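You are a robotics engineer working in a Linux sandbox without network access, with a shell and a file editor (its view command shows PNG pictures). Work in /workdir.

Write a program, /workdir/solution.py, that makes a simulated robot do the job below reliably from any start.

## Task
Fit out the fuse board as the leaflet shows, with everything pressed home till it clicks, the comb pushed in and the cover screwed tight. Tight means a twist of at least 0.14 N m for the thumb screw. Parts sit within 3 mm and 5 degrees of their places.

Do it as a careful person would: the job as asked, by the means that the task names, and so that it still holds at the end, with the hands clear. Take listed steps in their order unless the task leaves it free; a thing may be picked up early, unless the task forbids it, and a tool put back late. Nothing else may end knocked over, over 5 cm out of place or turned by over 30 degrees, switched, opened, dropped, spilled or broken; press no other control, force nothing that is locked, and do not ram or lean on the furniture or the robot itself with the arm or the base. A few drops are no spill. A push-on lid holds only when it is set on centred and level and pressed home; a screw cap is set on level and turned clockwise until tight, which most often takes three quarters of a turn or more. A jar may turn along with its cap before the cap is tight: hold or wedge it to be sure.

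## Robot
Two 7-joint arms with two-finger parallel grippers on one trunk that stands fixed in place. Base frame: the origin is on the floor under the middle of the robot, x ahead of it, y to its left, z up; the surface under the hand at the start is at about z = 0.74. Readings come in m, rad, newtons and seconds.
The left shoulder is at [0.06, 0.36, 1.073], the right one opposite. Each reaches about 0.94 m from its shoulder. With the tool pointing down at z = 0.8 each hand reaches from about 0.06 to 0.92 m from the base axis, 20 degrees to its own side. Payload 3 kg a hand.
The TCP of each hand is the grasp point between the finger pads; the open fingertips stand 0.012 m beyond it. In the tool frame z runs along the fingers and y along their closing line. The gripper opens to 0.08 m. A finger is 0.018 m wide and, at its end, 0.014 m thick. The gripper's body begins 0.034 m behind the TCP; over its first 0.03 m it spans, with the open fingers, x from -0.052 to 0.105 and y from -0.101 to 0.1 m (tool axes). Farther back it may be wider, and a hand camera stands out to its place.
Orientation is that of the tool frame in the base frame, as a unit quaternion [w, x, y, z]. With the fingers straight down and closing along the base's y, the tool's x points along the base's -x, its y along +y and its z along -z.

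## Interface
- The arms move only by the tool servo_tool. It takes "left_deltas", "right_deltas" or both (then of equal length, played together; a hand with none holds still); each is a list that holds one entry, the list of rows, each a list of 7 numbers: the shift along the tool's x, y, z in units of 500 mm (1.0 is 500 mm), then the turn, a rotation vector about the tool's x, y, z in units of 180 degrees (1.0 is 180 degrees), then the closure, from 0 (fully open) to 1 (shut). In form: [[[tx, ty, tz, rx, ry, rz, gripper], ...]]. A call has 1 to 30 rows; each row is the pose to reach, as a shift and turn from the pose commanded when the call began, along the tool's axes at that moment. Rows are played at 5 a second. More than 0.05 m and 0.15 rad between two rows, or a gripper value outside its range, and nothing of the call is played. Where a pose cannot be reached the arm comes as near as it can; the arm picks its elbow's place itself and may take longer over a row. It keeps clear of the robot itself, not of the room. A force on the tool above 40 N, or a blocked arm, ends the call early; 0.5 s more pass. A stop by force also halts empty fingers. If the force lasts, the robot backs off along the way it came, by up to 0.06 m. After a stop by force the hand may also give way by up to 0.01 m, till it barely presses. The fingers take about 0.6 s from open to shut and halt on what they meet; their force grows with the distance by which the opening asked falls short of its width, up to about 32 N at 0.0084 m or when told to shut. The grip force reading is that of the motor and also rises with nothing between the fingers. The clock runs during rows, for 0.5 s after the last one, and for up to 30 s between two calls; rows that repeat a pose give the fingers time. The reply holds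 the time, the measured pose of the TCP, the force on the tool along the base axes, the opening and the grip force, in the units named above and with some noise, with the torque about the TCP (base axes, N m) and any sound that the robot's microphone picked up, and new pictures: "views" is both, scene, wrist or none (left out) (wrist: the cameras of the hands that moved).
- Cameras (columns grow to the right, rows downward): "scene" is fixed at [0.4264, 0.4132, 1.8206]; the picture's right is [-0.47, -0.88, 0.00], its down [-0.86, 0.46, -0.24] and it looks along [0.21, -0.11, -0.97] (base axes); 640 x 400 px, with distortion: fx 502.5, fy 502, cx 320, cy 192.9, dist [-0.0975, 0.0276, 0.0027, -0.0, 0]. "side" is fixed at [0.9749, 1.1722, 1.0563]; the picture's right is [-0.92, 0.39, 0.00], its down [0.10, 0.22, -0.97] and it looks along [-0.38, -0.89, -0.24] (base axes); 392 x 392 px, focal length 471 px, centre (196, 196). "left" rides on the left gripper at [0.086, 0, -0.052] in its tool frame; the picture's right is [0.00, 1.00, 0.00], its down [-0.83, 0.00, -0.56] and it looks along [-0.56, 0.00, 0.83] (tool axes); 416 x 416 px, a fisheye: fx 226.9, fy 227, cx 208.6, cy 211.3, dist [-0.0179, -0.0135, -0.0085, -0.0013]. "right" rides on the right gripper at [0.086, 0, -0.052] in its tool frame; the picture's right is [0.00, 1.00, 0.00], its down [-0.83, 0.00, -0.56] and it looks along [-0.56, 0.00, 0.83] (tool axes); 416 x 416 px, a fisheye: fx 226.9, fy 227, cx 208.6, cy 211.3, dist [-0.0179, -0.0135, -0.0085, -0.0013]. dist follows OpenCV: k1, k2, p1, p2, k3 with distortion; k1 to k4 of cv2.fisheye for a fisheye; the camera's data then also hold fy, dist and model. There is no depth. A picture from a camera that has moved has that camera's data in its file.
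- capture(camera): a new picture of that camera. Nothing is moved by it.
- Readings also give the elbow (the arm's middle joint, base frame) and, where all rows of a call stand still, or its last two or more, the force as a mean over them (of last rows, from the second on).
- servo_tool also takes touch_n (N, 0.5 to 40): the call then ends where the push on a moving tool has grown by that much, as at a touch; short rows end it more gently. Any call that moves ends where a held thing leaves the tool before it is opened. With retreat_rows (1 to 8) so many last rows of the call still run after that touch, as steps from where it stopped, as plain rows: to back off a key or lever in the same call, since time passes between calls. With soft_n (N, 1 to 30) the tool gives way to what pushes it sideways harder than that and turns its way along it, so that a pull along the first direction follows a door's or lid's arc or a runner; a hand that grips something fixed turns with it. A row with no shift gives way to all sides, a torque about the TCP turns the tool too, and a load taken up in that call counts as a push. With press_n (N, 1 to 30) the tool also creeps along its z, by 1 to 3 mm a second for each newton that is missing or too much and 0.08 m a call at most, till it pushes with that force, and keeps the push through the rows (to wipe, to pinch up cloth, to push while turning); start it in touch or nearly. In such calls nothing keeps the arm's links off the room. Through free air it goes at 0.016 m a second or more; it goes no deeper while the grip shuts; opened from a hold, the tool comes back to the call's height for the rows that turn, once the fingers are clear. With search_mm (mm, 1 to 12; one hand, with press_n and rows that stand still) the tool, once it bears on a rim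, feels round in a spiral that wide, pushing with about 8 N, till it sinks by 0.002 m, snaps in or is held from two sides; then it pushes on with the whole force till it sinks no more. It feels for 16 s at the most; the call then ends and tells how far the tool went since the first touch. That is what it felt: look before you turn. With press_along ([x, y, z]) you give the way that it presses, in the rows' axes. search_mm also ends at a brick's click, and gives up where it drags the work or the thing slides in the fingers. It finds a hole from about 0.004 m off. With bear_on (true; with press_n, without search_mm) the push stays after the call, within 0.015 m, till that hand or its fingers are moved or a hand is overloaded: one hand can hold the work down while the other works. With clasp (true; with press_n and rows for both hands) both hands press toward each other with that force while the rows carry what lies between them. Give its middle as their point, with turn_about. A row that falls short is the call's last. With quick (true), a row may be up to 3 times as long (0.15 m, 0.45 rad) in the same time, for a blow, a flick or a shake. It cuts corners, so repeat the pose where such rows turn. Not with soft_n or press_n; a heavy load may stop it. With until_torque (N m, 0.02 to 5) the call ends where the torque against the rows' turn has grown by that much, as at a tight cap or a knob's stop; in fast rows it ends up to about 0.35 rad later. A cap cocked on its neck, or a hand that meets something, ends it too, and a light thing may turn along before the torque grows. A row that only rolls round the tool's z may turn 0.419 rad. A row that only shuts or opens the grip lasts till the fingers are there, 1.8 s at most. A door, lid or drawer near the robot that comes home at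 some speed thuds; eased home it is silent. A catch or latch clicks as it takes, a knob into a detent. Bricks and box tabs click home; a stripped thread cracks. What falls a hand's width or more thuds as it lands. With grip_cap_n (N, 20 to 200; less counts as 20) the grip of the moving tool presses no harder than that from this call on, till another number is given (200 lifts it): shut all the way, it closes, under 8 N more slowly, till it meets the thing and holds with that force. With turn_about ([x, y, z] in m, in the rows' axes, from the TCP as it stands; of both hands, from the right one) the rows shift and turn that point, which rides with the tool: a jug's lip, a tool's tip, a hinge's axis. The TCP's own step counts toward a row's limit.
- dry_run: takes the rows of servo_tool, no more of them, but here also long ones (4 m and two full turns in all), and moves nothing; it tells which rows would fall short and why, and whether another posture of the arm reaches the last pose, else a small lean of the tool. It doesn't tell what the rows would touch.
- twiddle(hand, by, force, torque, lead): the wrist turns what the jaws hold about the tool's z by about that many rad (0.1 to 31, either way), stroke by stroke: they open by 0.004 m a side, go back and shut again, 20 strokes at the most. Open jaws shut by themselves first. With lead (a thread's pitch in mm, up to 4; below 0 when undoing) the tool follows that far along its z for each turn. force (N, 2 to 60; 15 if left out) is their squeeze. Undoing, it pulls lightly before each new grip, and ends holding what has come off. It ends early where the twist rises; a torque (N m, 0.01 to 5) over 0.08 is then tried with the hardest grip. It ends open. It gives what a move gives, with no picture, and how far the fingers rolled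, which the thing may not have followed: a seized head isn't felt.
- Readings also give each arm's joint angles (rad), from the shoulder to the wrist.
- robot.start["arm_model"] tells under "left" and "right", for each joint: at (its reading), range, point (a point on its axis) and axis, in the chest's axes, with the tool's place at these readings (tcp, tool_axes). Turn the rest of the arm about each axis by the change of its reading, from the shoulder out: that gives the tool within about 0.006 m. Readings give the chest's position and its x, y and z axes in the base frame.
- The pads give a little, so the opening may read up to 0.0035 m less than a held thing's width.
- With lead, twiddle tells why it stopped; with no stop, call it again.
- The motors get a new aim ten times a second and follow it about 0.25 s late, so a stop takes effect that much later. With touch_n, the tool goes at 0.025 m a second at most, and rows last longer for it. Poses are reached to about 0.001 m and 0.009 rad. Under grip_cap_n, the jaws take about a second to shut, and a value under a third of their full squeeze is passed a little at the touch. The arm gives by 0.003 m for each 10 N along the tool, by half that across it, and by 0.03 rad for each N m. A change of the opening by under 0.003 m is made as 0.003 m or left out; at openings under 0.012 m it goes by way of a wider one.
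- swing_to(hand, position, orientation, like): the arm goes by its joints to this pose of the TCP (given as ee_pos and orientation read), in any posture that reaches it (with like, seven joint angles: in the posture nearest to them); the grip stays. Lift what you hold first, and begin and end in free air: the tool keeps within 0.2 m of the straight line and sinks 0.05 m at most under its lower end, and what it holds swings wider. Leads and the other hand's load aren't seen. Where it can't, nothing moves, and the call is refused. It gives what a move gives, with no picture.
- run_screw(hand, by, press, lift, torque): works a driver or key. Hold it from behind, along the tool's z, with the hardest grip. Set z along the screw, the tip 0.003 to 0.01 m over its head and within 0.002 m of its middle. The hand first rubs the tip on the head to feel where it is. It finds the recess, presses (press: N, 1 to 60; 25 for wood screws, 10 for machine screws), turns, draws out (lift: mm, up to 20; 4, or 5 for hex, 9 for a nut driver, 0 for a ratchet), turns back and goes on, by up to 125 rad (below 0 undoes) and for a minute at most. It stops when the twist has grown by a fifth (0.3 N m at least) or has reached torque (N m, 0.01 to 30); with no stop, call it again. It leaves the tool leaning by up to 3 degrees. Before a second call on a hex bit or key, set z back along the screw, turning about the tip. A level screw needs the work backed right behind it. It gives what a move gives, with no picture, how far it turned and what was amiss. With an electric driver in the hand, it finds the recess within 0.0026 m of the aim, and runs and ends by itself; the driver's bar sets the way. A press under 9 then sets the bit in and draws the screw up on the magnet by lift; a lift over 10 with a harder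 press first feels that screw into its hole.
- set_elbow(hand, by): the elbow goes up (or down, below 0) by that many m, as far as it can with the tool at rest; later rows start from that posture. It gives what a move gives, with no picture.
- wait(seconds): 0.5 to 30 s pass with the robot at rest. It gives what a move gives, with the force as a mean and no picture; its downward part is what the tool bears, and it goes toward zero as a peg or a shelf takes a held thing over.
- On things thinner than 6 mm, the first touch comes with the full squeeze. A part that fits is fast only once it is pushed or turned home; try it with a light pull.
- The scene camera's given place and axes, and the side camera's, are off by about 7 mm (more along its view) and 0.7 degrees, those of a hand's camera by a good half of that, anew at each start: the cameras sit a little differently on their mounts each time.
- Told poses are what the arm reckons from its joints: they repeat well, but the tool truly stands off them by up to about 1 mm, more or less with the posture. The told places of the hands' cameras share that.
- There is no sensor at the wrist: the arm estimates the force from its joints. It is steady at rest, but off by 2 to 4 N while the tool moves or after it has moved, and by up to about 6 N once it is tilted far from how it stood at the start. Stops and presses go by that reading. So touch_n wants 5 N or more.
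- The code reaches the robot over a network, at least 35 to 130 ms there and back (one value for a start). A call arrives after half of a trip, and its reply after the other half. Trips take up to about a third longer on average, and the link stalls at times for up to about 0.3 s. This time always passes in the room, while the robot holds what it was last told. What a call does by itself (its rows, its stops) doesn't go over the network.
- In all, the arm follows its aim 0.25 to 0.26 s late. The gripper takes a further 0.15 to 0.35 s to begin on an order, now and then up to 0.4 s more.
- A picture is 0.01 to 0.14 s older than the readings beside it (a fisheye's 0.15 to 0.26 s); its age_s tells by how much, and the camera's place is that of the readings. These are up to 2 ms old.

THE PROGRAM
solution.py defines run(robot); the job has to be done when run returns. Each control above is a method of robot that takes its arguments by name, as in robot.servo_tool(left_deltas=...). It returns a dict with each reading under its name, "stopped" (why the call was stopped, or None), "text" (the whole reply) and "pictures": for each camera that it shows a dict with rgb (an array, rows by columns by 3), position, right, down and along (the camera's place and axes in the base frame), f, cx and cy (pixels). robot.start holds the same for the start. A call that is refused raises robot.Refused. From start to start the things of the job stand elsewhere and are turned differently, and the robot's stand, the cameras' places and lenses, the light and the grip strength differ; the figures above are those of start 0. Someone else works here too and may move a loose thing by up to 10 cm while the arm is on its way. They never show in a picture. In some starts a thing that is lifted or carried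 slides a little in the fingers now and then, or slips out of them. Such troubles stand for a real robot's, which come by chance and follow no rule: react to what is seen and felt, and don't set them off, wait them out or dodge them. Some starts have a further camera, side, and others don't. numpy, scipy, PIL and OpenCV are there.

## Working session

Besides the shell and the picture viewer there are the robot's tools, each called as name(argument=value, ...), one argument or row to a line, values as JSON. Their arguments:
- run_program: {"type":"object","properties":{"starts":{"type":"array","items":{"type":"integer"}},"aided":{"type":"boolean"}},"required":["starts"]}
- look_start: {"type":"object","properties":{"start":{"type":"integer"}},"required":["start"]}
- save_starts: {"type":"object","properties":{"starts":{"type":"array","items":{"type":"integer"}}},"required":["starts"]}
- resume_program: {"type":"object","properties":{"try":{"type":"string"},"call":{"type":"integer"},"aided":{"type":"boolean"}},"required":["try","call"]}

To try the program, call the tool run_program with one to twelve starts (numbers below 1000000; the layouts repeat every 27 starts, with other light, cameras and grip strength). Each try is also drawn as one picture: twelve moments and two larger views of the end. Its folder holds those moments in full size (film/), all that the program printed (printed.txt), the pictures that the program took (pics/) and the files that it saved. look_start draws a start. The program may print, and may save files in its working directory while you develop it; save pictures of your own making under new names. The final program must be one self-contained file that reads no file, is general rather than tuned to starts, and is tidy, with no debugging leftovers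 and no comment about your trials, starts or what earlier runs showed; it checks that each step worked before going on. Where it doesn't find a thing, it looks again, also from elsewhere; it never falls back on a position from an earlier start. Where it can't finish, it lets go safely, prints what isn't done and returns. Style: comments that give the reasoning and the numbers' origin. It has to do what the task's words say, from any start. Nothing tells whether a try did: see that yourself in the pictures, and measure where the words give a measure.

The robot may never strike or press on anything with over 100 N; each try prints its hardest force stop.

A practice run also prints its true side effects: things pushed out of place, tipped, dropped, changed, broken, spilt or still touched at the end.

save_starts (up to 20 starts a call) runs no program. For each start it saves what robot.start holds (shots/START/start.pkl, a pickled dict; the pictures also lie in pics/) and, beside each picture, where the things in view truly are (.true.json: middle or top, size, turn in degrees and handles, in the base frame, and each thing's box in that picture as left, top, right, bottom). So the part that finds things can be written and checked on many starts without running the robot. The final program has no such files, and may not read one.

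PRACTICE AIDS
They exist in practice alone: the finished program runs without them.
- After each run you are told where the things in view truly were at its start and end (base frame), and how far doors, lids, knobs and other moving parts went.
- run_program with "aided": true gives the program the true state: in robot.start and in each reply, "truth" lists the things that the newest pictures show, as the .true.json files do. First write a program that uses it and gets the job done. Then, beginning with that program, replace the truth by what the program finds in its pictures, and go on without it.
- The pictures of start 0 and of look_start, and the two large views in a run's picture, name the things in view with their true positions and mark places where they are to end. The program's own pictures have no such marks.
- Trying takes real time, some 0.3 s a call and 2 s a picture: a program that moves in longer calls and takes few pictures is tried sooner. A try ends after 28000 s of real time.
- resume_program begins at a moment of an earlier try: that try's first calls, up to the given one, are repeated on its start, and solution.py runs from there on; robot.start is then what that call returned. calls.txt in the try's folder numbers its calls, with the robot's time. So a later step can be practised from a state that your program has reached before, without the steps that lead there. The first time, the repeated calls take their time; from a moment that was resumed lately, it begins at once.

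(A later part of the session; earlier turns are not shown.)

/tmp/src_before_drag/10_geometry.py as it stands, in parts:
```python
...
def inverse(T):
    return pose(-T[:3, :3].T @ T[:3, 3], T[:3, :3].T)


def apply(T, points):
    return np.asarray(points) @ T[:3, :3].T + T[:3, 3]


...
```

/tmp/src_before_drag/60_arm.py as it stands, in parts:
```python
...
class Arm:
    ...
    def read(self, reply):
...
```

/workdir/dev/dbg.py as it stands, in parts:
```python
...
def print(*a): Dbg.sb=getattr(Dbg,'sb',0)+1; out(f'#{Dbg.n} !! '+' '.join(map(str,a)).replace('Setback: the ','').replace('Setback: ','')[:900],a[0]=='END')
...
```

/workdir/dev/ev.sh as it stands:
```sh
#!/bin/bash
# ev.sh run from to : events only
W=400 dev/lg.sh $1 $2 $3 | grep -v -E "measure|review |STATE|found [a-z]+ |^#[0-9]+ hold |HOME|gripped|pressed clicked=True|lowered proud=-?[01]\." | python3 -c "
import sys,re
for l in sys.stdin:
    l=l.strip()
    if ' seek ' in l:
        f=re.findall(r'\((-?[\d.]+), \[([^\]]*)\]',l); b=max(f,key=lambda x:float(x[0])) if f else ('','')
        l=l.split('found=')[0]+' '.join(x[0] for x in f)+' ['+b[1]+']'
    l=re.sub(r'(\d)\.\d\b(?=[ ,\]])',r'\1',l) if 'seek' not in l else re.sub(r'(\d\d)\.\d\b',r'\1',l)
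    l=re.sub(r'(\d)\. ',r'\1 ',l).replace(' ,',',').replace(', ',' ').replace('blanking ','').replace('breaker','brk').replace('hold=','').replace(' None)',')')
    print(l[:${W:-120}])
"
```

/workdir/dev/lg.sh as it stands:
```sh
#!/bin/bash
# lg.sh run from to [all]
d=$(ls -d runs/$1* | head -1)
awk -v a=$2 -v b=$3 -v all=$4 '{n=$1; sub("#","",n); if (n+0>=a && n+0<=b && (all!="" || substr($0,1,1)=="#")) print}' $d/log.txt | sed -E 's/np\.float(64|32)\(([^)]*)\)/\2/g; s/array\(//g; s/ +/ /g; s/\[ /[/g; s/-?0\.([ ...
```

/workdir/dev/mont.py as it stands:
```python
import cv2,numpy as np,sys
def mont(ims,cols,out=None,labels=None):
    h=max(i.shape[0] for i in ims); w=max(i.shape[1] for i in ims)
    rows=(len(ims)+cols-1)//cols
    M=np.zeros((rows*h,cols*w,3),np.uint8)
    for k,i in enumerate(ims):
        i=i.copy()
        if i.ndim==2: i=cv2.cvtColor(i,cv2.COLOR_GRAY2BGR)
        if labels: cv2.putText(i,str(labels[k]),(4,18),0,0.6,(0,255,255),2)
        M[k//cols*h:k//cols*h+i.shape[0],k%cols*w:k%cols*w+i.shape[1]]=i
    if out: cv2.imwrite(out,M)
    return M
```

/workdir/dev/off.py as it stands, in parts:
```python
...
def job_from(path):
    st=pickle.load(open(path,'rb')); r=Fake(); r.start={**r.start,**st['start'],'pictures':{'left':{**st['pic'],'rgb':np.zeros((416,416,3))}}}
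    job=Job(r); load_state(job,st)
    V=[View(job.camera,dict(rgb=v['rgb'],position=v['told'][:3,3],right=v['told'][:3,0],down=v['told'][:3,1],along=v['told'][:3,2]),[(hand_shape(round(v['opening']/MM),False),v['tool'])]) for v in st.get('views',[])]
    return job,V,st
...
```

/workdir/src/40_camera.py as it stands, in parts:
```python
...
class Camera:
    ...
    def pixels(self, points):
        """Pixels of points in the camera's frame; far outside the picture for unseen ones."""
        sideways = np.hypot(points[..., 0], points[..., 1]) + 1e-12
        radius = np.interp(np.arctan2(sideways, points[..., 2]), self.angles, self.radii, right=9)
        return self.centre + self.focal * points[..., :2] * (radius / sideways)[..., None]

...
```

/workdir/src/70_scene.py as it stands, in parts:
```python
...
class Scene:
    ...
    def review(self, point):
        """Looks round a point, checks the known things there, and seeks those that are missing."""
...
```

View /tmp/v.png

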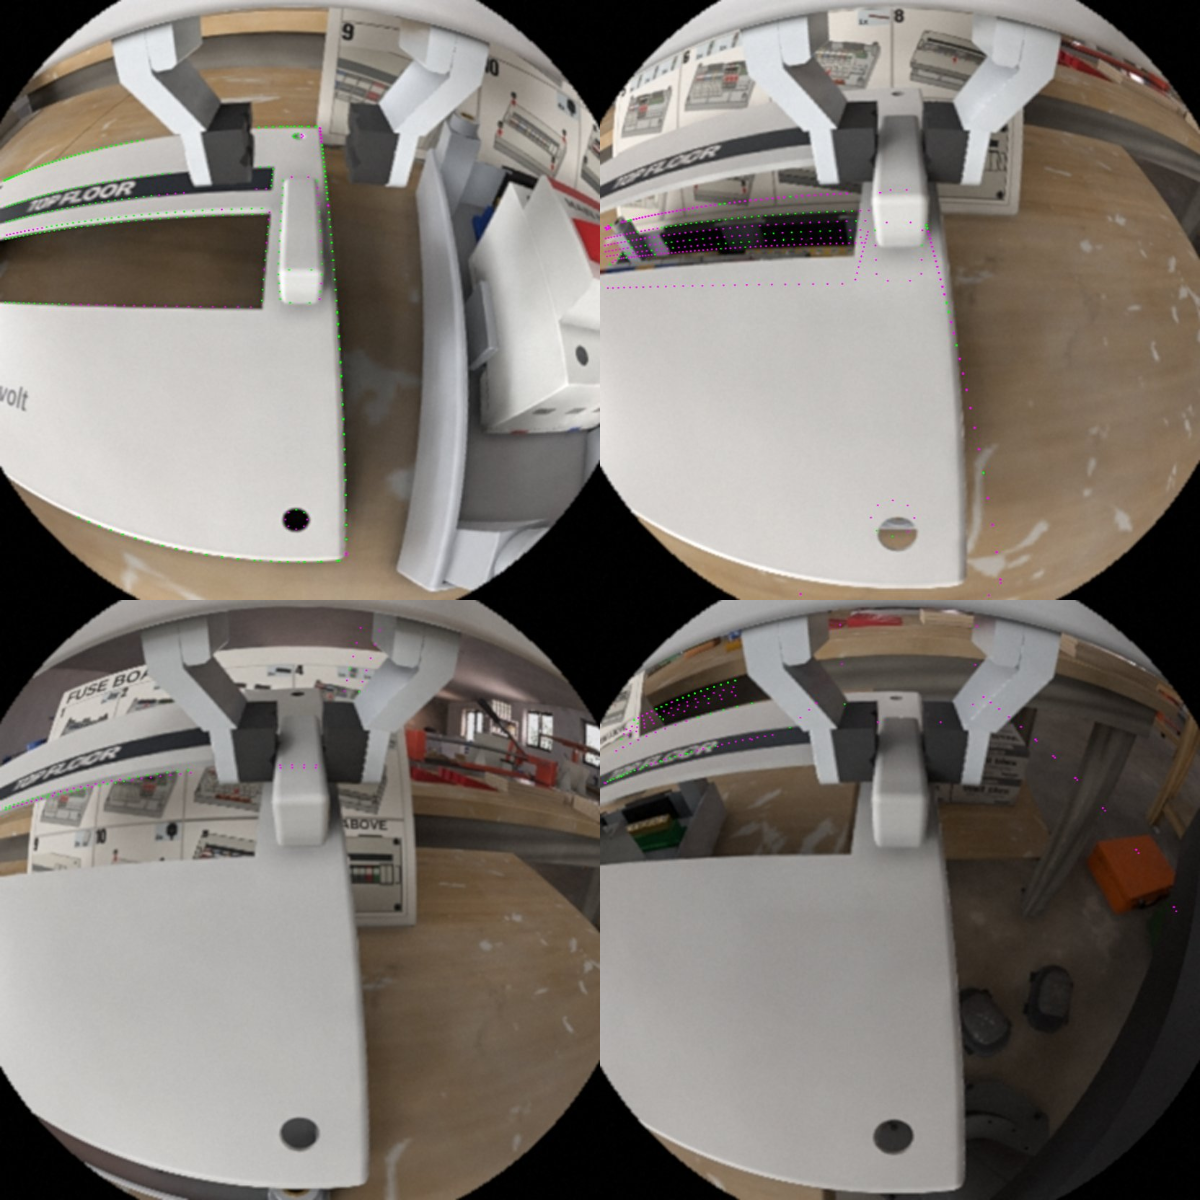

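```bash
cd /workdir; cat src/40_camera.py
```

```text
# --------------------------------------------------------------------------------------
# The hand camera.
# --------------------------------------------------------------------------------------

def tint(rgb):
    """Warmth, greenness and brightness, as logarithms: shading changes only the last."""
    red, green, blue = np.moveaxis(np.log(rgb + 10), -1, 0)
    return np.stack([red - blue, green - (red + blue) / 2, (red + green + blue) / 3], -1)


class Camera:
    """The fisheye lens, and what is learnt about the camera's seat and its colour cast."""

    def __init__(self, picture):
        self.focal = np.array([picture["f"], picture["fy"]])
        self.centre = np.array([picture["cx"], picture["cy"]])
        self.size = picture["rgb"].shape[0]
        # The lens law as a table; it is only trusted out to 62 degrees from the axis.
        self.angles = np.linspace(0, 62 * DEG, 400)
        self.radii = self.angles * (1 + sum(k * self.angles ** (2 * i + 2)
                                            for i, k in enumerate(picture["dist"])))
        self.error = np.eye(4)
        self.gain = np.ones(3, np.float32)
        # Searching is done on a coarse grid of every second pixel.
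        self.coarse = self.size // 2
        self.grid = np.dstack(np.meshgrid(*[np.arange(self.coarse) * 2.0] * 2)).reshape(-1, 2)
        self.grid_rays = self.rays(self.grid)

    def pixels(self, points):
        """Pixels of points in the camera's frame; far outside the picture for unseen ones."""
        sideways = np.hypot(points[..., 0], points[..., 1]) + 1e-12
        radius = np.interp(np.arctan2(sideways, points[..., 2]), self.angles, self.radii, right=9)
        return self.centre + self.focal * points[..., :2] * (radius / sideways)[..., None]

    def rays(self, pixels):
        flat = (pixels - self.centre) / self.focal
        radius = np.hypot(flat[..., :1], flat[..., 1:]) + 1e-12
        angle = np.interp(radius, self.radii, self.angles)
        return np.concatenate([flat / radius * np.sin(angle), np.cos(angle)], -1)


class View:
    """One picture of the hand camera. `body` is what moves with it, as (shape, pose)."""

    def __init__(self, camera, picture, body):
        self.camera, self.body = camera, body
        self.mask = self.mask_pose = None
        self.rgb = np.asarray(picture["rgb"], np.float32)
        u, _, v = np.linalg.svd(np.transpose([picture["right"], picture["down"], picture["along"]]))
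        self.told = pose(picture["position"], u @ v)

    @property
    def pose(self):
        return self.told @ self.camera.error

    def smooth(self):
        """The picture at the coarse grid's pixels, with less grain."""
        return cv2.GaussianBlur(self.rgb, (0, 0), 0.7)[::2, ::2].reshape(-1, 3)

    def match(self):
        """For each paint and coarse pixel: 1 if no paint fits it better, down to 0."""
        colour = tint(self.smooth * self.camera.gain)
        # A pixel that is washed out has lost its colour: it is white, whatever the gain.
        colour[self.smooth.min(1) > 235] = tint(RGB[PAINT["white"]])
        misfit = np.square((colour - tint(RGB)[:, None]) / SPREAD[:, None]).sum(2)
        cost = 3 * np.log1p(misfit / 6) + 0.3 * np.log(SPREAD / SPREAD[0]).sum(1)[:, None]
        # A colour that is far from every paint, like the floor's, fits none.
        return np.exp(np.minimum(cost.min(0), 2.2) - cost)

    def edginess(self):
        """For each coarse pixel: 1 on a clear edge, 0 on an even surface."""
        level = cv2.GaussianBlur(np.log(self.rgb + 10), (0, 0), 0.8)
        slope = np.hypot(cv2.Sobel(level, -1, 1, 0), cv2.Sobel(level, -1, 0, 1)).mean(2) / 8
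        return cv2.dilate(np.clip((slope - 0.015) / 0.04, 0, 1), np.ones((3, 3)))[::2, ::2].ravel()

    def sight(self):
        """How far each pixel sees before it meets the hand; 0 outside the lens's circle."""
        camera = self.camera
        if not np.array_equal(self.mask_pose, self.pose):
            body = [(shape, inverse(self.pose) @ T) for shape, T in self.body]
            depth = cast(body, np.zeros(3), camera.grid_rays)[0]
            depth[np.linalg.norm(camera.grid - camera.centre, axis=1) > 0.535 * camera.size] = 0
            depth = depth.reshape(camera.coarse, -1).astype(np.float32).repeat(2, 0).repeat(2, 1)
            self.mask, self.mask_pose = np.pad(cv2.erode(depth, np.ones((5, 5)))[3:-3, 3:-3], 3), self.pose
        return self.mask

    def find(self, points):
        """Pixels and distances of points in the camera's frame, and which ones are in sight."""
        pixels = self.camera.pixels(points)
        whole = np.clip(pixels + 0.5, 0, self.camera.size - 1).astype(int)
        distance = np.linalg.norm(points, axis=-1)
        return pixels, distance, self.sight()[whole[..., 1], whole[..., 0]] > distance


def sample(image, pixels):
    flat = pixels.reshape(len(pixels), -1, 2).astype(np.float32)
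    return cv2.remap(image, flat, None, cv2.INTER_LINEAR).reshape(*pixels.shape[:-1], -1)


# --------------------------------------------------------------------------------------
# Fitting a shape's edges to pictures.
# --------------------------------------------------------------------------------------

class Edges:
    """The edge points of a shape that one picture should show, with their expected contrast."""

    def __init__(self, view, shape, T, others):
        self.view = view
        to_camera = inverse(view.pose)
        points = apply(to_camera @ T, shape.points)
        pixels, distance, seen = view.find(points)
        step = shape.along @ (to_camera @ T)[:3, :3].T * distance[:, None] * 1e-3
        along = view.camera.pixels(points + step) - pixels
        # Edges that point at the camera have no usable direction in the picture.
        keep = np.flatnonzero(seen & (np.linalg.norm(along, axis=1) > 0.3e-3 * view.camera.focal[0]))
        along = unit(along[keep])
        across = along[:, ::-1] * (1, -1)
        rays = view.camera.rays(pixels[keep] + across * np.array([0, -0.7, 0.7])[:, None, None])
        things = [(s, to_camera @ X) for s, X in [(shape, T), *others]]
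        depth, paint, _ = (a.reshape(3, -1) for a in cast(things, np.zeros(3), rays.reshape(-1, 3)))
        shown = depth[0] > distance[keep] - 0.5 * MM
        paint = np.where(paint == NOTHING, PAINT["wood"], paint)[:, shown]
        self.points = shape.points[keep[shown]]
        self.along, self.across = along[shown], across[shown]
        # Shading changes brightness by a third or so, hence only more than that is expected.
        contrast = LOG_RGB[paint[2]] - LOG_RGB[paint[1]]
        contrast -= np.clip(contrast.mean(1, keepdims=True), -0.3, 0.3)
        self.signed = np.linalg.norm(contrast, axis=1) > 0.12
        self.contrast = unit(contrast)

    def measure(self, T, reach):
        """Per point: the offset in pixels to the picture's edge, that edge's weight, and how
        the offset changes with a shift of the point in the base frame."""
        view = self.view
        camera_pose = view.pose
        points = apply(inverse(camera_pose) @ T, self.points)
        pixels = view.camera.pixels(points)
        steps = np.arange(-reach - 1, reach + 1.01, 0.5)
        strip = (pixels[:, None, None] + steps[:, None, None] * self.across[:, None, None]
                 + np.array([-1.2, 0, 1.2])[:, None] * self.along[:, None, None])
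        profile = sample(view.rgb, strip).mean(2)
        slope = (profile[:, 2:] - profile[:, :-2]) / (0.85 * profile.mean(1, keepdims=True) + 25)
        response = np.where(self.signed[:, None], np.einsum("nsc,nc->ns", slope, self.contrast),
                            0.6 * np.linalg.norm(slope, axis=2))
        before, middle, after = response[:, :-2], response[:, 1:-1], response[:, 2:]
        peaks = np.where((middle >= before) & (middle > after), middle, 0)
        steps = steps[2:-2]
        best = np.arange(len(peaks)), (peaks * np.exp(-(steps / reach) ** 2)).argmax(1)
        bend = 2 * middle[best] - before[best] - after[best] + 1e-9
        offset = steps[best[1]] + 0.25 * np.clip((after[best] - before[best]) / bend, -1, 1)
        weight = np.clip((peaks[best] - 0.02) / 0.1, 0, 1)
        moved = view.camera.pixels(points[:, None] + 1e-5 * camera_pose[:3, :3]) - pixels[:, None]
        return offset, weight, np.einsum("nkc,nc->nk", moved, self.across) / 1e-5


def twist_rows(points, gradient, frame):
    """Change of each offset with a small shift and turn of the points in the given frame."""
    gradient = gradient @ frame[:3, :3]
    return np.c_[gradient, np.cross(apply(inverse(frame), points), gradient)]


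def robust(offset, weight, reach):
    """Weights for least squares: edges are good to about 0.8 px, and stray ones fade out."""
    return weight / (1 + (offset / (0.3 * reach)) ** 2) / 0.8 ** 2


# How far a pose may move in a fit (x, y, z in m, then turns in rad).
LYING = (0.02, 0.02, 1e-5, 1e-5, 1e-5, 0.3)
LOOSE = (0.02, 0.02, 0.02, 0.3, 0.3, 0.3)


def fit(shape, T, views, others=(), slack=LYING, frame=None, reaches=(4, 3, 2, 1.5, 1.5)):
    """The pose near T that lays the shape's edges on those of the pictures.

    `slack` holds in `frame`: the base's axes at the shape's middle, unless one is given.
    """
    frame = pose(apply(T, shape.middle)) if frame is None else frame
    prior = np.diag(1 / np.square(slack))
    start, change = T, np.zeros(6)
    for round_, reach in enumerate(reaches):
        if round_ % 2 == 0:
            edges = [e for e in (Edges(v, shape, T, others) for v in views) if len(e.points)]
        normal, pull = prior.copy(), -prior @ change
        for e in edges:
            offset, weight, gradient = e.measure(T, reach)
            rows = twist_rows(apply(T, e.points), gradient, frame)
            weight = robust(offset, weight, reach)
            normal += rows.T @ (rows * weight[:, None])
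            pull += rows.T @ (weight * offset)
        change += np.linalg.solve(normal, pull)
        T = frame @ pose(change[:3], change[3:]) @ inverse(frame) @ start
    return T


def calibrate(camera, shape, T, views, others=()):
    """Finds the camera's true seat together with the pose of a level thing seen from all sides."""
    # The task gives the seat's error as about 4 mm and 0.4 degrees, and as more along the view.
    prior = np.diag(1 / np.square([0.02, 0.02, 1e-5, 1e-5, 1e-5, 0.1] + [0.004, 0.004, 0.012] + [0.007] * 3))
    for reach in (24, 24, 20, 20, 16, 16, 12, 12, 8, 8, 6, 4, 3, 2, 2, 1.5, 1.5):
        frame = pose(T[:3, 3])
        normal = prior.copy()
        pull = -prior @ np.r_[np.zeros(6), camera.error[:3, 3], turn_of(camera.error)]
        for view in views:
            e = Edges(view, shape, T, others)
            if len(e.points):
                offset, weight, gradient = e.measure(T, reach)
                points = apply(T, e.points)
                rows = np.c_[twist_rows(points, gradient, frame), -twist_rows(points, gradient, view.pose)]
                weight = robust(offset, weight, reach)
                normal += rows.T @ (rows * weight[:, None])
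                pull += rows.T @ (weight * offset)
        change = np.linalg.solve(normal, pull)
        T = frame @ pose(change[:3], change[3:6]) @ inverse(frame) @ T
        camera.error = camera.error @ pose(change[6:9], change[9:])
    return T
```

```bash
cd /workdir; cat src/50_search.py
```

```text
# --------------------------------------------------------------------------------------
# Finding things. A pose is good when it explains pixels that the known things do not.
# --------------------------------------------------------------------------------------

EDGE = len(PAINTS)  # an edge in the picture is treated like one more paint
FACES = [spin(), spin(x=np.pi), spin(x=np.pi / 2), spin(x=-np.pi / 2), spin(y=np.pi / 2), spin(y=-np.pi / 2)]


def slants(count=90):
    """Turns that bring evenly spread sides of a thing to the top (a Fibonacci spiral)."""
    return [spin(y=np.arccos(1 - 2 * (k + 0.5) / count)) @ spin(z=2.39996 * k) for k in range(count)]


def look_alikes(shape):
    """The quarter and half turns about its middle after which a shape fills about the same room."""
    size, middle = shape.high - shape.low, shift(*shape.middle)
    turns = [face @ spin(z=k * np.pi / 2) for face in FACES for k in range(4)]
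    return [middle @ turn @ inverse(middle) for turn in turns
            if np.linalg.norm(abs(turn[:3, :3]) @ size - size) < 0.3 * np.linalg.norm(size)]


def balance(camera, views):
    """Sets the camera's gains so that the bench's wood, the warmest third of the room, looks usual."""
    rgb = np.concatenate([v.smooth[v.sight()[::2, ::2].ravel() > 1][::3] for v in views])
    colour = tint(rgb)
    lit = colour[:, 2] > np.percentile(colour[:, 2], 25)
    warm = lit & (colour[:, 0] > np.percentile(colour[lit, 0], 65))
    for _ in range(4):
        warm = (abs(colour - np.median(colour[warm], 0)) < (0.08, 0.04, 0.5)).all(1)
    # From high up the hand shades the bench less, and the wood looks a tenth brighter.
    camera.gain = 1.1 * RGB[PAINT["wood"]] / np.median(rgb[warm], 0)


class Layer:
    """One view on the coarse grid, with what the known things should look like in it."""

    def __init__(self, view):
        self.view, self.pose = view, view.pose
        self.eye = self.pose[:3, 3]
        self.rays = view.camera.grid_rays @ self.pose[:3, :3].T
        self.match = view.match()
        self.edges = view.edginess()
        self.sight = view.sight()[::2, ::2].ravel()
        self.depth = (self.eye[2] - BENCH + 4 * MM) / np.maximum(-self.rays[:, 2], 1e-3)
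        self.explained = self.match[PAINT["wood"]].copy()

    def explain(self, shape, T):
        depth, paint, _ = cast([(shape, T)], self.eye, self.rays)
        near = np.flatnonzero(depth < self.depth)
        self.depth[near], self.explained[near] = depth[near], self.match[paint[near], near]
        # The thing's own edges are no sign of another thing.
        index, distance = self.lookup(apply(T, shape.points))
        known = np.zeros((self.view.camera.coarse,) * 2, np.uint8)
        known.flat[index[distance < self.depth[index] + 6 * MM]] = 1
        self.edges = self.edges * (1 - 0.8 * cv2.dilate(known, np.ones((3, 3))).ravel())

    def lookup(self, points):
        """The coarse pixel of each point, and its distance: endless where it is out of sight."""
        camera = self.view.camera
        local = apply(inverse(self.pose).astype(np.float32), points)
        pixels = np.clip(camera.pixels(local) / 2 + 0.5, 0, camera.coarse - 1).astype(np.int32)
        index = pixels[..., 1] * camera.coarse + pixels[..., 0]
        distance = np.sqrt(np.einsum("...k,...k", local, local))
        return index, np.where(distance < self.sight[index], distance, np.inf)

    def news(self, paint):
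        """How much better this paint explains each pixel than the known things do."""
        return self.edges if paint == EDGE else self.match[paint] - 0.7 * self.explained


class Bench:
    """A map of the bench top around the box: where the pictures show wood at its height."""

    STEP, SIZE = 10 * MM, 120

    def __init__(self, search, box):
        size = self.SIZE, self.SIZE
        self.low = box[:2, 3] - self.STEP * self.SIZE / 2
        cells = np.indices(size).reshape(2, -1).T * self.STEP + self.low
        self.points = np.c_[cells, np.full(len(cells), BENCH)]
        wood, bright_wood, seen = np.zeros((3, len(cells)))
        for layer in search.layers:
            index, distance = layer.lookup(self.points)
            shows = distance < np.minimum(layer.depth[index], 0.8)
            # Parts of the floor have the wood's hue, but only half its brightness.
            bright = (tint(layer.view.smooth[index] * layer.view.camera.gain)[:, 2] - 4.2) / 0.3
            wood += shows * layer.match[PAINT["wood"], index]
            bright_wood += shows * layer.match[PAINT["wood"], index] * bright.clip(0, 1)
            seen += shows
        wood, bright_wood, seen = (a.reshape(size) for a in (wood, bright_wood, seen))
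        slopes = np.stack(np.gradient(bright_wood / (seen + 1e-9)), -1) * ndimage.binary_erosion(seen)[..., None]

        def edge(bearing):
            """The line across this bearing where the wood ends most clearly: for how many cells, and how far off."""
            outward = spin(z=bearing * DEG)[:2, 0]
            lines = np.rint((cells - box[:2, 3]) @ outward / self.STEP).astype(int).clip(0)
            drops = np.convolve(np.bincount(lines, -slopes.reshape(-1, 2) @ outward), (0.5, 1, 0.5), "same")
            drops[:15] = 0  # nearer than the box's corners
            return (drops.max(), drops.argmax() * self.STEP) if drops.max() > 15 else (0, 1)

        # The top is a rectangle; a side that shows no edge runs on out of reach.
        edges = np.array([edge(bearing) for bearing in range(360)]).reshape(4, 90, 2)
        yaw = edges[..., 0].sum(0).argmax()
        ahead, behind = edges[:, yaw, 1].reshape(2, 2)
        self.frame = shift(*box[:3, 3]) @ spin(z=yaw * DEG) @ shift(*(ahead - behind) / 2)
        self.halves = (ahead + behind) / 2
        # What the known things hide is bare once they are gone. Closing takes out splashes of paint.
        bare = ndimage.binary_closing(wood >= 0.55 * seen, iterations=2)
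        self.room = np.minimum(ndimage.distance_transform_edt(bare).ravel() * self.STEP, self.margin(self.points))

    def margin(self, points):
        """How far inside the bench's edge each point is."""
        offsets = (points[..., :2] - self.frame[:2, 3]) @ self.frame[:2, :2]
        return (self.halves - abs(offsets)).min(-1)


class Search:
    """Looks for things in a set of pictures, given the (shape, pose) of those already known."""

    def __init__(self, views, known=()):
        self.layers = [Layer(view) for view in views]
        self.known = []
        for shape, T in known:
            self.explain(shape, T)

    def explain(self, shape, T):
        self.known.append((shape, T))
        for layer in self.layers:
            layer.explain(shape, T)

    def nearest(self, shape, T, count=5):
        """The layers that show most of this shape from closest by."""
        points = apply(T, shape.skin[0][:30])
        nearness = np.array([np.mean(1 / layer.lookup(points)[1]) for layer in self.layers])
        return [self.layers[i] for i in np.argsort(-nearness)[:count] if nearness[i] > 0.7]

    def shows(self, shape, T):
        """Whether at least two of the pictures have a good part of this shape in plain view."""
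        points = apply(T, shape.skin[0][:100])
        lookups = [(layer, *layer.lookup(points)) for layer in self.layers]
        return sum(np.mean(distance < np.minimum(layer.depth[index], 0.45)) > 0.6
                   for layer, index, distance in lookups) > 1

    def set_region(self, middle, reach, height, step):
        """Lays a grid of voxels over a square of the bench, and notes where each one shows."""
        self.low, self.step = np.array([*(middle[:2] - reach), BENCH]), step
        self.counts = np.ceil(np.array([2 * reach, 2 * reach, height]) / step).astype(int)
        voxels = np.indices(self.counts[::-1], np.float32).reshape(3, -1)[::-1].T * np.float32(step) + np.float32(self.low)
        self.shown = []
        for layer in self.layers:
            # Slice by slice, and in short numbers, to spare the memory.
            index, distance = map(np.concatenate, zip(*map(layer.lookup, np.split(voxels, self.counts[2]))))
            seen = distance < 0.65
            self.shown.append((seen, index[seen].astype(np.uint16), distance[seen].astype(np.float16)))

    def volumes(self, paints):
        """Per paint, the news at each voxel: the mean over the views, near ones counting more."""
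        sums = np.zeros((len(paints), self.counts.prod()), np.float32)
        total = np.full(self.counts.prod(), 0.5, np.float32)
        for layer, (seen, index, distance) in zip(self.layers, self.shown):
            seen, index, distance = np.flatnonzero(seen), index.astype(int), distance.astype(np.float32)
            weight = (distance < np.float32(layer.depth + self.step)[index]) / distance
            total[seen] += weight
            for row, paint in zip(sums, paints):
                row[seen] += weight * layer.news(paint)[index]
        return dict(zip(paints, (sums / total).reshape(-1, *self.counts[::-1])))

    def template(self, shape, slant):
        """(paint, weight of each point, points about the shape's middle) for a slanted shape."""
        points, paints, facing = shape.skin
        shows = facing @ slant[2, :3] > -0.5
        shares = np.bincount(paints[shows]) / shows.sum()
        weights = np.sqrt(shares) * (shares > 0.01)
        groups = [(p, weights[p] / weights.sum(), points[shows & (paints == p)][:int(15 + 50 * shares[p])])
                  for p in np.flatnonzero(weights)]
        # Without air around it, a shape would fit anywhere inside a larger thing of its colour.
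        around = shape.points + 2.5 * self.step * unit((shape.points - shape.middle))
        around = around[shape.distances(around).min(0) > self.step]
        groups += [(shares.argmax(), -0.6, around[::len(around) // 50 + 1]),
                   (EDGE, 0.4, shape.points[::len(shape.points) // 50 + 1])]
        return [(p, w / len(points), (points - shape.middle) @ slant[:3, :3].T) for p, w, points in groups]

    def guesses(self, shape, slants, levels, allowed, count, crowd):
        """The best few poses by the voxels' news, for all turns about the vertical."""
        step, found = self.step, []
        templates = [self.template(shape, slant) for slant in slants]
        volumes = self.volumes(sorted({group[0] for template in templates for group in template}))
        pad = int(np.linalg.norm(shape.high - shape.middle) / step) + 3
        nx, ny, nz = self.counts
        tallest = max(np.ptp(shape.corners @ slant[2, :3]) for slant in slants)
        more = max(0, int(tallest / step) + 4 + levels - nz)
        padded = {p: np.pad(v, ((0, more), (pad, pad), (pad, pad))) for p, v in volumes.items()}
        xs, ys = np.meshgrid(*(self.low[k] + step * np.arange(self.counts[k]) for k in (0, 1)))
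        forbidden = np.where(allowed(np.dstack([xs, ys, np.full_like(xs, BENCH)])), 0, -9).astype(np.float32)
        turns = 18 if len(slants) > 10 else int(np.clip(4 * shape.radius / step, 24, 72))
        for slant, template in zip(slants, templates):
            height = -((shape.corners - shape.middle) @ slant[2, :3]).min()
            for yaw in np.arange(turns) * 2 * np.pi / turns:
                turn = spin(z=yaw)
                score = np.tile(forbidden, (levels, 1, 1))
                for paint, weight, points in template:
                    cells = np.rint((apply(turn, points) + height * UP) / step).astype(int) + (pad, pad, 0)
                    score += weight * sum(padded[paint][z:z + levels, y:y + ny, x:x + nx]
                                          for x, y, z in np.maximum(cells, 0).tolist())
                for _ in range(4):
                    z, y, x = np.unravel_index(score.argmax(), score.shape)
                    middle = self.low + step * np.array([x, y, z]) + height * UP
                    found.append((score[z, y, x], shift(*middle) @ turn @ slant @ shift(*-shape.middle)))
                    score[:, max(y - pad // 2, 0):y + pad // 2 + 1, max(x - pad // 2, 0):x + pad // 2 + 1] = -9
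        # No single place may take up all the guesses, and nothing hangs in the air.
        chosen, middles = [], np.zeros((0, 3))
        below = Relief(self.known if levels > 1 else [], step)
        for score, T in sorted(found, key=lambda f: -f[0]):
            middle = apply(T, shape.middle)
            neighbours = (np.linalg.norm(middles - middle, axis=1) < shape.radius).sum()
            if (len(chosen) < count and score > -4 and neighbours < count / crowd
                    and below.headroom(shape, T[:3, :3], T[None, :3, 3])[0] < 2.5 * step):
                chosen.append(T)
                middles = np.r_[middles, [middle]]
        return chosen

    def colour_gain(self, shape, T):
        """How much of its outline the shape explains anew, and whether its mark fits (0 to 1).

        Small coloured patches tell the parts apart, so they count for more than their area.
        """
        gains, areas = np.zeros((2, len(PAINTS)))
        marked, marks, surroundings = 0.4 * 2, 2, [np.zeros(4)]
        main = np.bincount(shape.skin[1]).argmax()
        for layer in self.nearest(shape, T):
            depth, paint, _ = cast([(shape, T)], layer.eye, layer.rays)
            covered = np.flatnonzero(depth < layer.sight)
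            shown = covered[depth[covered] < layer.depth[covered] + 2 * MM]
            match = layer.match[paint[shown], shown]
            weight = depth[shown]
            areas += np.bincount(paint[covered], depth[covered], len(PAINTS))
            gains += np.bincount(paint[shown], weight * (match - 0.7 * layer.explained[shown]), len(PAINTS))
            # A narrow strip of the mark's colour is blurred into its neighbours, and counts for little.
            inner = cv2.blur(np.float32(paint == shape.mark).reshape(layer.view.camera.coarse, -1), (3, 3)).ravel()[shown] ** 4
            marked, marks = marked + inner @ match, marks + inner.sum()
            outline = (depth < layer.sight).reshape(layer.view.camera.coarse, -1).astype(np.uint8)
            ring = (cv2.dilate(outline, np.ones((7, 7))) > cv2.dilate(outline, np.ones((3, 3)))).ravel()
            ring = np.flatnonzero(ring & (layer.sight > 1))
            surroundings.append(np.maximum(layer.match[main, ring] - layer.explained[ring], 0))
        weights = np.sqrt(areas) + 1e-9
        gain = (gains / weights).sum() / weights.sum() - 0.7 * np.concatenate(surroundings).mean()
        return gain, min(1, marked / marks / 0.4)

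    def edge_support(self, shape, T):
        """The share of the shape's visible edges that the pictures show within a pixel."""
        supported, count = 0, 5
        for layer in self.nearest(shape, T):
            edges = Edges(layer.view, shape, T, self.known)
            if len(edges.points):
                offset, weight, _ = edges.measure(T, 2)
                supported += (weight * np.exp(-offset ** 2)).sum()
                count += len(weight)
        return supported / count

    def refine(self, shape, T, slack, reaches=(6, 4, 3, 2, 1.5)):
        views = [layer.view for layer in self.nearest(shape, T)]
        return fit(shape, T, views, self.known, slack, reaches=reaches)

    def polish(self, shape, T, axes, frame=None):
        """Shifts and turns the shape in ever smaller steps for as long as its colours fit better.

        The axes (0 to 2 shift, 3 to 5 turn) are those of `frame`, as in `fit`.
        """
        best = np.prod(self.colour_gain(shape, T))
        for size in shape.radius * np.array([0.16, 0.08, 0.04, 0.02]):
            for axis, sign in itertools.product(axes * 2, (-1, 1)):
                change = np.eye(6)[axis] * sign * size
                for _ in range(4):
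                    pivot = shift(*apply(T, shape.middle)) if frame is None else frame
                    moved = pivot @ pose(change[:3], change[3:] / shape.radius) @ inverse(pivot) @ T
                    gain = np.prod(self.colour_gain(shape, moved))
                    if gain <= best:
                        break
                    best, T = gain, moved
        return T

    def merit(self, shape, T):
        gain, marked = self.colour_gain(shape, T)
        return (gain + self.edge_support(shape, T)) * marked

    def relocate(self, shape, T):
        """The merit and the pose of a shape that is expected within a few millimetres of T."""
        near = self.refine(shape, T, LYING)
        if self.edge_support(shape, near) < 0.5:
            far = self.refine(shape, T, LYING, (16, 12, 9, 6, 4, 3, 2, 1.5))
            near = max(near, far, key=lambda X: self.edge_support(shape, X))
        return self.merit(shape, near), near

    def find(self, shape, slants, allowed, levels=1):
        """The merit and the pose of the best place for this shape.

        With one level it lies on the bench; with more, it may be anywhere up to that many voxels above.
        """
        guesses = self.guesses(shape, slants, levels, allowed, 40 * min(levels, 3), 4 if levels == 1 else 2)
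        guesses.sort(key=lambda T: -np.prod(self.colour_gain(shape, T)))
        slack, axes = (LYING, [0, 1, 5]) if levels == 1 else (LOOSE, [0, 1, 2, 3, 4, 5])

        def judge(poses):
            fitted = [self.refine(shape, T, slack) for T in poses]
            return [(self.merit(shape, T), T) for T in fitted if allowed(apply(T, shape.middle))]

        count = 4 * min(levels, 3)
        found = [(-1, pose())] + judge(guesses[:count])
        if max(f[0] for f in found) < 1:
            # In doubt, the first guesses get a better fit, and the best one of each other place its chance.
            middles = np.array([apply(T, shape.middle) for T in guesses])
            elsewhere = [T for k, T in enumerate(guesses)
                         if k >= count and np.linalg.norm(middles[:k] - middles[k], axis=1).min() > shape.radius]
            found += judge([self.polish(shape, T, axes) for T in guesses[:2]] + elsewhere[:4])
        return max(found, key=lambda f: f[0])
```

```bash
cd /workdir; for s in 11; do n=$(grep -E "HOME green breaker" runs/029_start$s/log.txt | cut -d' ' -f1 | tr -d '#'); W=110 dev/ev.sh 029_start$s $n 9999 | grep -v -E "lent m|touch tool|confirm|take back|!! dropped" | head -62; done
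```

```text
#310 plan comb (3 [0 -6 24 179 0 15]) 22 0)
#331 pushed at=[-0 25 3 0 0 -0]
#334 plan cover (1 [118 0 48 -127 127 0 ]) 26 0)
#345 DROP cover lift box=[-291 48 48.]
#353 seek cover 1.71 1.66 [928 451 740 -0.0 0.0 -128]
#353 plan cover (0 [118 0 48 -127 127 0 ]) 26 0)
#367 !! cover has slid in the fingers
#380 plan plug 11 (1 [0 0 18. 180 0 0]) 66 0)
#389 DROP plug 11 carry box=[36 -20 95.]
#397 seek plug 11 0.6 0.74 0.71 0.77 0.77 0.66 0.66 [720 33 827 -125 -102 3.8]
#397 plan plug 11 (3 [-3 0 23 177 0 31]) 58 0)
#416 plan plug 12 (12 [0 -23 2 -28 -28 -86]) 31 0)
#419 !! plug 12 is not where it was
#427 seek plug 12 0.96 1.05 1.05 1.05 1.03 1.02 1.03 [730 229 810 -69 22 116]
#427 plan plug 12 (2 [3 0 18 179 0 -6 ]) 66 0)
#429 !! plug 12 is not where it was
#436 seek plug 12 0.65 0.69 0.74 0.67 0.67 0.69 0.69 [746 72 806 86 98 -107]
#436 plan plug 12 (9 [-3 -17 8 -86 30 -30]) 31 0)
#440 !! plug 12 is not where it was
#448 seek plug 12 0.63 0.7 0.7 0.76 0.76 0.74 0.74 [722 223 826 -67 -159 -48]
#448 plan plug 12 (9 [0 7 5 22 22 -87]) 31 0)
#448 drag plug 12 tool=[721 225 847 164 72 0 ] step=[-23 -25 0 ] room=4.0
#459 seek plug 12 0.69 0.59 0.75 0.74 0.74 0.67 0.67 [782 118 788 22 41 -58]
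#459 plan plug 12 (12 [-12 0 8 0 114 0 ]) 60 0)
#463 !! plug 12 is not where it was
#470 seek plug 12 0.73 0.83 0.88 0.88 0.85 0.85 0.89 [736 243 795 -2.1 -0.6 136]
#470 plan plug 12 (1 [-3 0 23 180 0 2]) 58 0)
#472 !! plug 12 is not where it was
#479 seek plug 12 0.66 0.58 0.71 0.79 0.77 0.77 0.74 [778 115 787 17 43 -71]
#479 plan plug 12 (5 [3 0 23 0 166 0 ]) 60 0)
#482 !! plug 12 is not where it was
#490 seek plug 12 0.67 0.52 0.68 0.68 0.7 0.7 0.68 [849 156 783 -93 44 97]
#490 plan plug 12 (11 [-9 0 20 141 0 111]) 52 0)
#490 drag plug 12 tool=[843 165 806 62 158 -5] step=[23 25 0 ] room=4.0
#500 seek plug 12 0.61 0.59 0.66 0.63 0.59 0.59 0.6 [829 151 794 39 99 99]
#500 plan plug 12 (9 [0 13 8 63 63 -72]) 31 0)
#502 !! plug 12 is not where it was
#509 seek plug 12 0.59 0.58 0.64 0.68 0.71 0.71 0.75 [767 87 809 53 -47 -27]
#509 plan plug 12 (11 [-0 -23 8 -89 4 -4]) 31 0)
#511 !! plug 12 is not where it was
#518 seek plug 12 0.6 0.69 0.66 0.7 0.7 0.73 0.73 [734 242 814 161 -65 21]
#518 plan plug 12 (10 [-15 0 11 0 104 0 ]) 66 0)
#520 !! plug 12 is not where it was
#527 seek plug 12 0.57 0.8 0.75 0.81 0.81 0.78 0.78 [741 78 784 -16 -6.6 44]
#527 plan plug 12 (5 [0 0 15 -123 -123 -7]) 31 0)
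#527 drag plug 12 tool=[717 90 811 106 144 0 ] step=[-32 12 0 ] room=4.0
#537 seek plug 12 0.51 0.62 0.65 0.64 0.64 0.63 0.63 [857 284 827 -41 -101 17]
#537 plan plug 12 (10 [6 -17 8 48 -94 -94]) 31 0)
#539 !! plug 12 is not where it was
#547 seek plug 12 1.13 1.15 1.04 1.04 1.08 1.02 1.04 [982 270 819 -59 133 -75]
#547 plan plug 12 None
#547 drag plug 12 tool=None step=None room=-inf
#547 slide step=[-40 5 0 0 0 0] room=20.98
#551 !! box is not as free as it seemed
#559 plan plug 12 None
#559 drag plug 12 tool=None step=None room=-inf
#559 slide step=[-40 5 0 0 0 0] room=20.49
#563 !! box is not as free as it seemed
#571 plan plug 12 None
#571 drag plug 12 tool=None step=None room=-inf
#571 slide step=[-40 5 0 0 0 0] room=20.27
#575 !! box is not as free as it seemed
```

```bash
cd /workdir; cat > dev/rv.py <<'E'
# rv.py review.pkl partname [x y z (m)] : crops of the review's pictures round a place
exec(open('/workdir/dev/off.py').read())
job,V,st=job_from(sys.argv[1])
c0=np.array(list(map(float,sys.argv[2:5]))); k=float(sys.argv[5]) if len(sys.argv)>5 else 3
print('in box',apply(inverse(job.box.pose if job.box.pose is not None else job.box.guess),c0)*1e3,'point',st['point'])
ims=[]
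for v in V:
    im=cv2.resize(v.rgb[...,::-1].astype(np.uint8),None,fx=k,fy=k,interpolation=cv2.INTER_CUBIC)
    c=(v.camera.pixels(apply(inverse(v.pose),c0[None]))[0]*k).astype(int).clip(200,int(416*k)-200)
    ims.append(im[c[1]-200:c[1]+200,c[0]-200:c[0]+200][::-1,::-1])
mont(ims,4,sys.argv[6] if len(sys.argv)>6 else '/tmp/v.png')
E
export OMP_NUM_THREADS=1 OPENBLAS_NUM_THREADS=1; python dev/rv.py runs/029_start11/review_0397.pkl 0.73 0.229 0.81 2.5 /tmp/a.png; python dev/rv.py runs/029_start11/review_0427.pkl 0.73 0.229 0.81 2.5 /tmp/b.png; python -c "
import cv2,numpy as np
cv2.imwrite('/tmp/v.png',np.vstack([cv2.imread('/tmp/a.png'),cv2.imread('/tmp/b.png')]))"
for s in 17; do n=$(grep -E "HOME cover" runs/029_start$s/log.txt | cut -d' ' -f1 | tr -d '#'); W=100 dev/ev.sh 029_start$s $n 9999 | grep -v -E "lent m|touch tool|confirm|take back|!! dropped" | head -24; done
```

```text
in box [ 9.6 52.9 69.9] point [0.7 0.3 0.8]
in box [10.7 53.5 69.9] point [0.7 0.  0.8]
#466 plan plug 11 (1 [0 0 18. 180 0 0]) 66 0)
#476 DROP plug 11 carry box=[-24 -53 94.]
#484 seek plug 11 0.87 0.72 0.87 0.87 0.85 0.85 0.85 [876 183 781 -92 46 91]
#484 plan plug 11 (1 [0 0 18. 0 180 0]) 66 0)
#499 lowered proud=6.61 entry=[0 0 1 0 0 180] at=[0 -0 6 -0 -0 180 ]
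#502 felt proud=1.16 at=[-0 0 1 0 0 180 ]
#509 plan plug 12 None
#509 drag plug 12 tool=[871 198 803 51 162 -4] step=[-34 7 0 ] room=4.0
#519 seek plug 12 0.63 0.67 0.59 0.68 0.68 0.64 0.64 [914 238 818 46 -165 -1.2]
#519 plan plug 12 (17 [0 14 2 37 -37 84]) 31 10)
#522 !! plug 12 is not where it was
#530 seek plug 12 0.63 0.56 0.64 0.71 0.6 [723 90 836 62 -106 105]
#530 plan plug 12 (11 [12 -13 8 -75 -58 58]) 31 10)
#532 !! plug 12 is not where it was
#540 seek plug 12 0.71 0.73 0.69 0.72 0.72 0.71 0.71 [730 211 814 117 -36 97]
#540 plan plug 12 (2 [-3 0 18 179 0 5]) 66 0)
#544 !! plug 12 is not where it was
#552 seek plug 12 0.66 0.63 0.78 0.78 0.78 0.79 0.79 [684 32 803 2.0 8.5 30]
#552 plan plug 12 (8 [3 -7 8 66 -74 -74]) 31 0)
#552 drag plug 12 tool=[675 40 837 96 152 0 ] step=[-7 -34 0 ] room=4.0
#562 seek plug 12 1.18 1.01 1.01 1.25 1.25 1.04 1.04 [745 210 826 31 -93 -82]
#562 plan plug 12 (8 [0 0 8 -89 14 -14]) 31 0)
#565 !! plug 12 is not where it was
#571 seek plug 12 0.62 0.59 0.78 0.74 0.74 0.8 0.8 [1014 305 838 60 -63 33]
```

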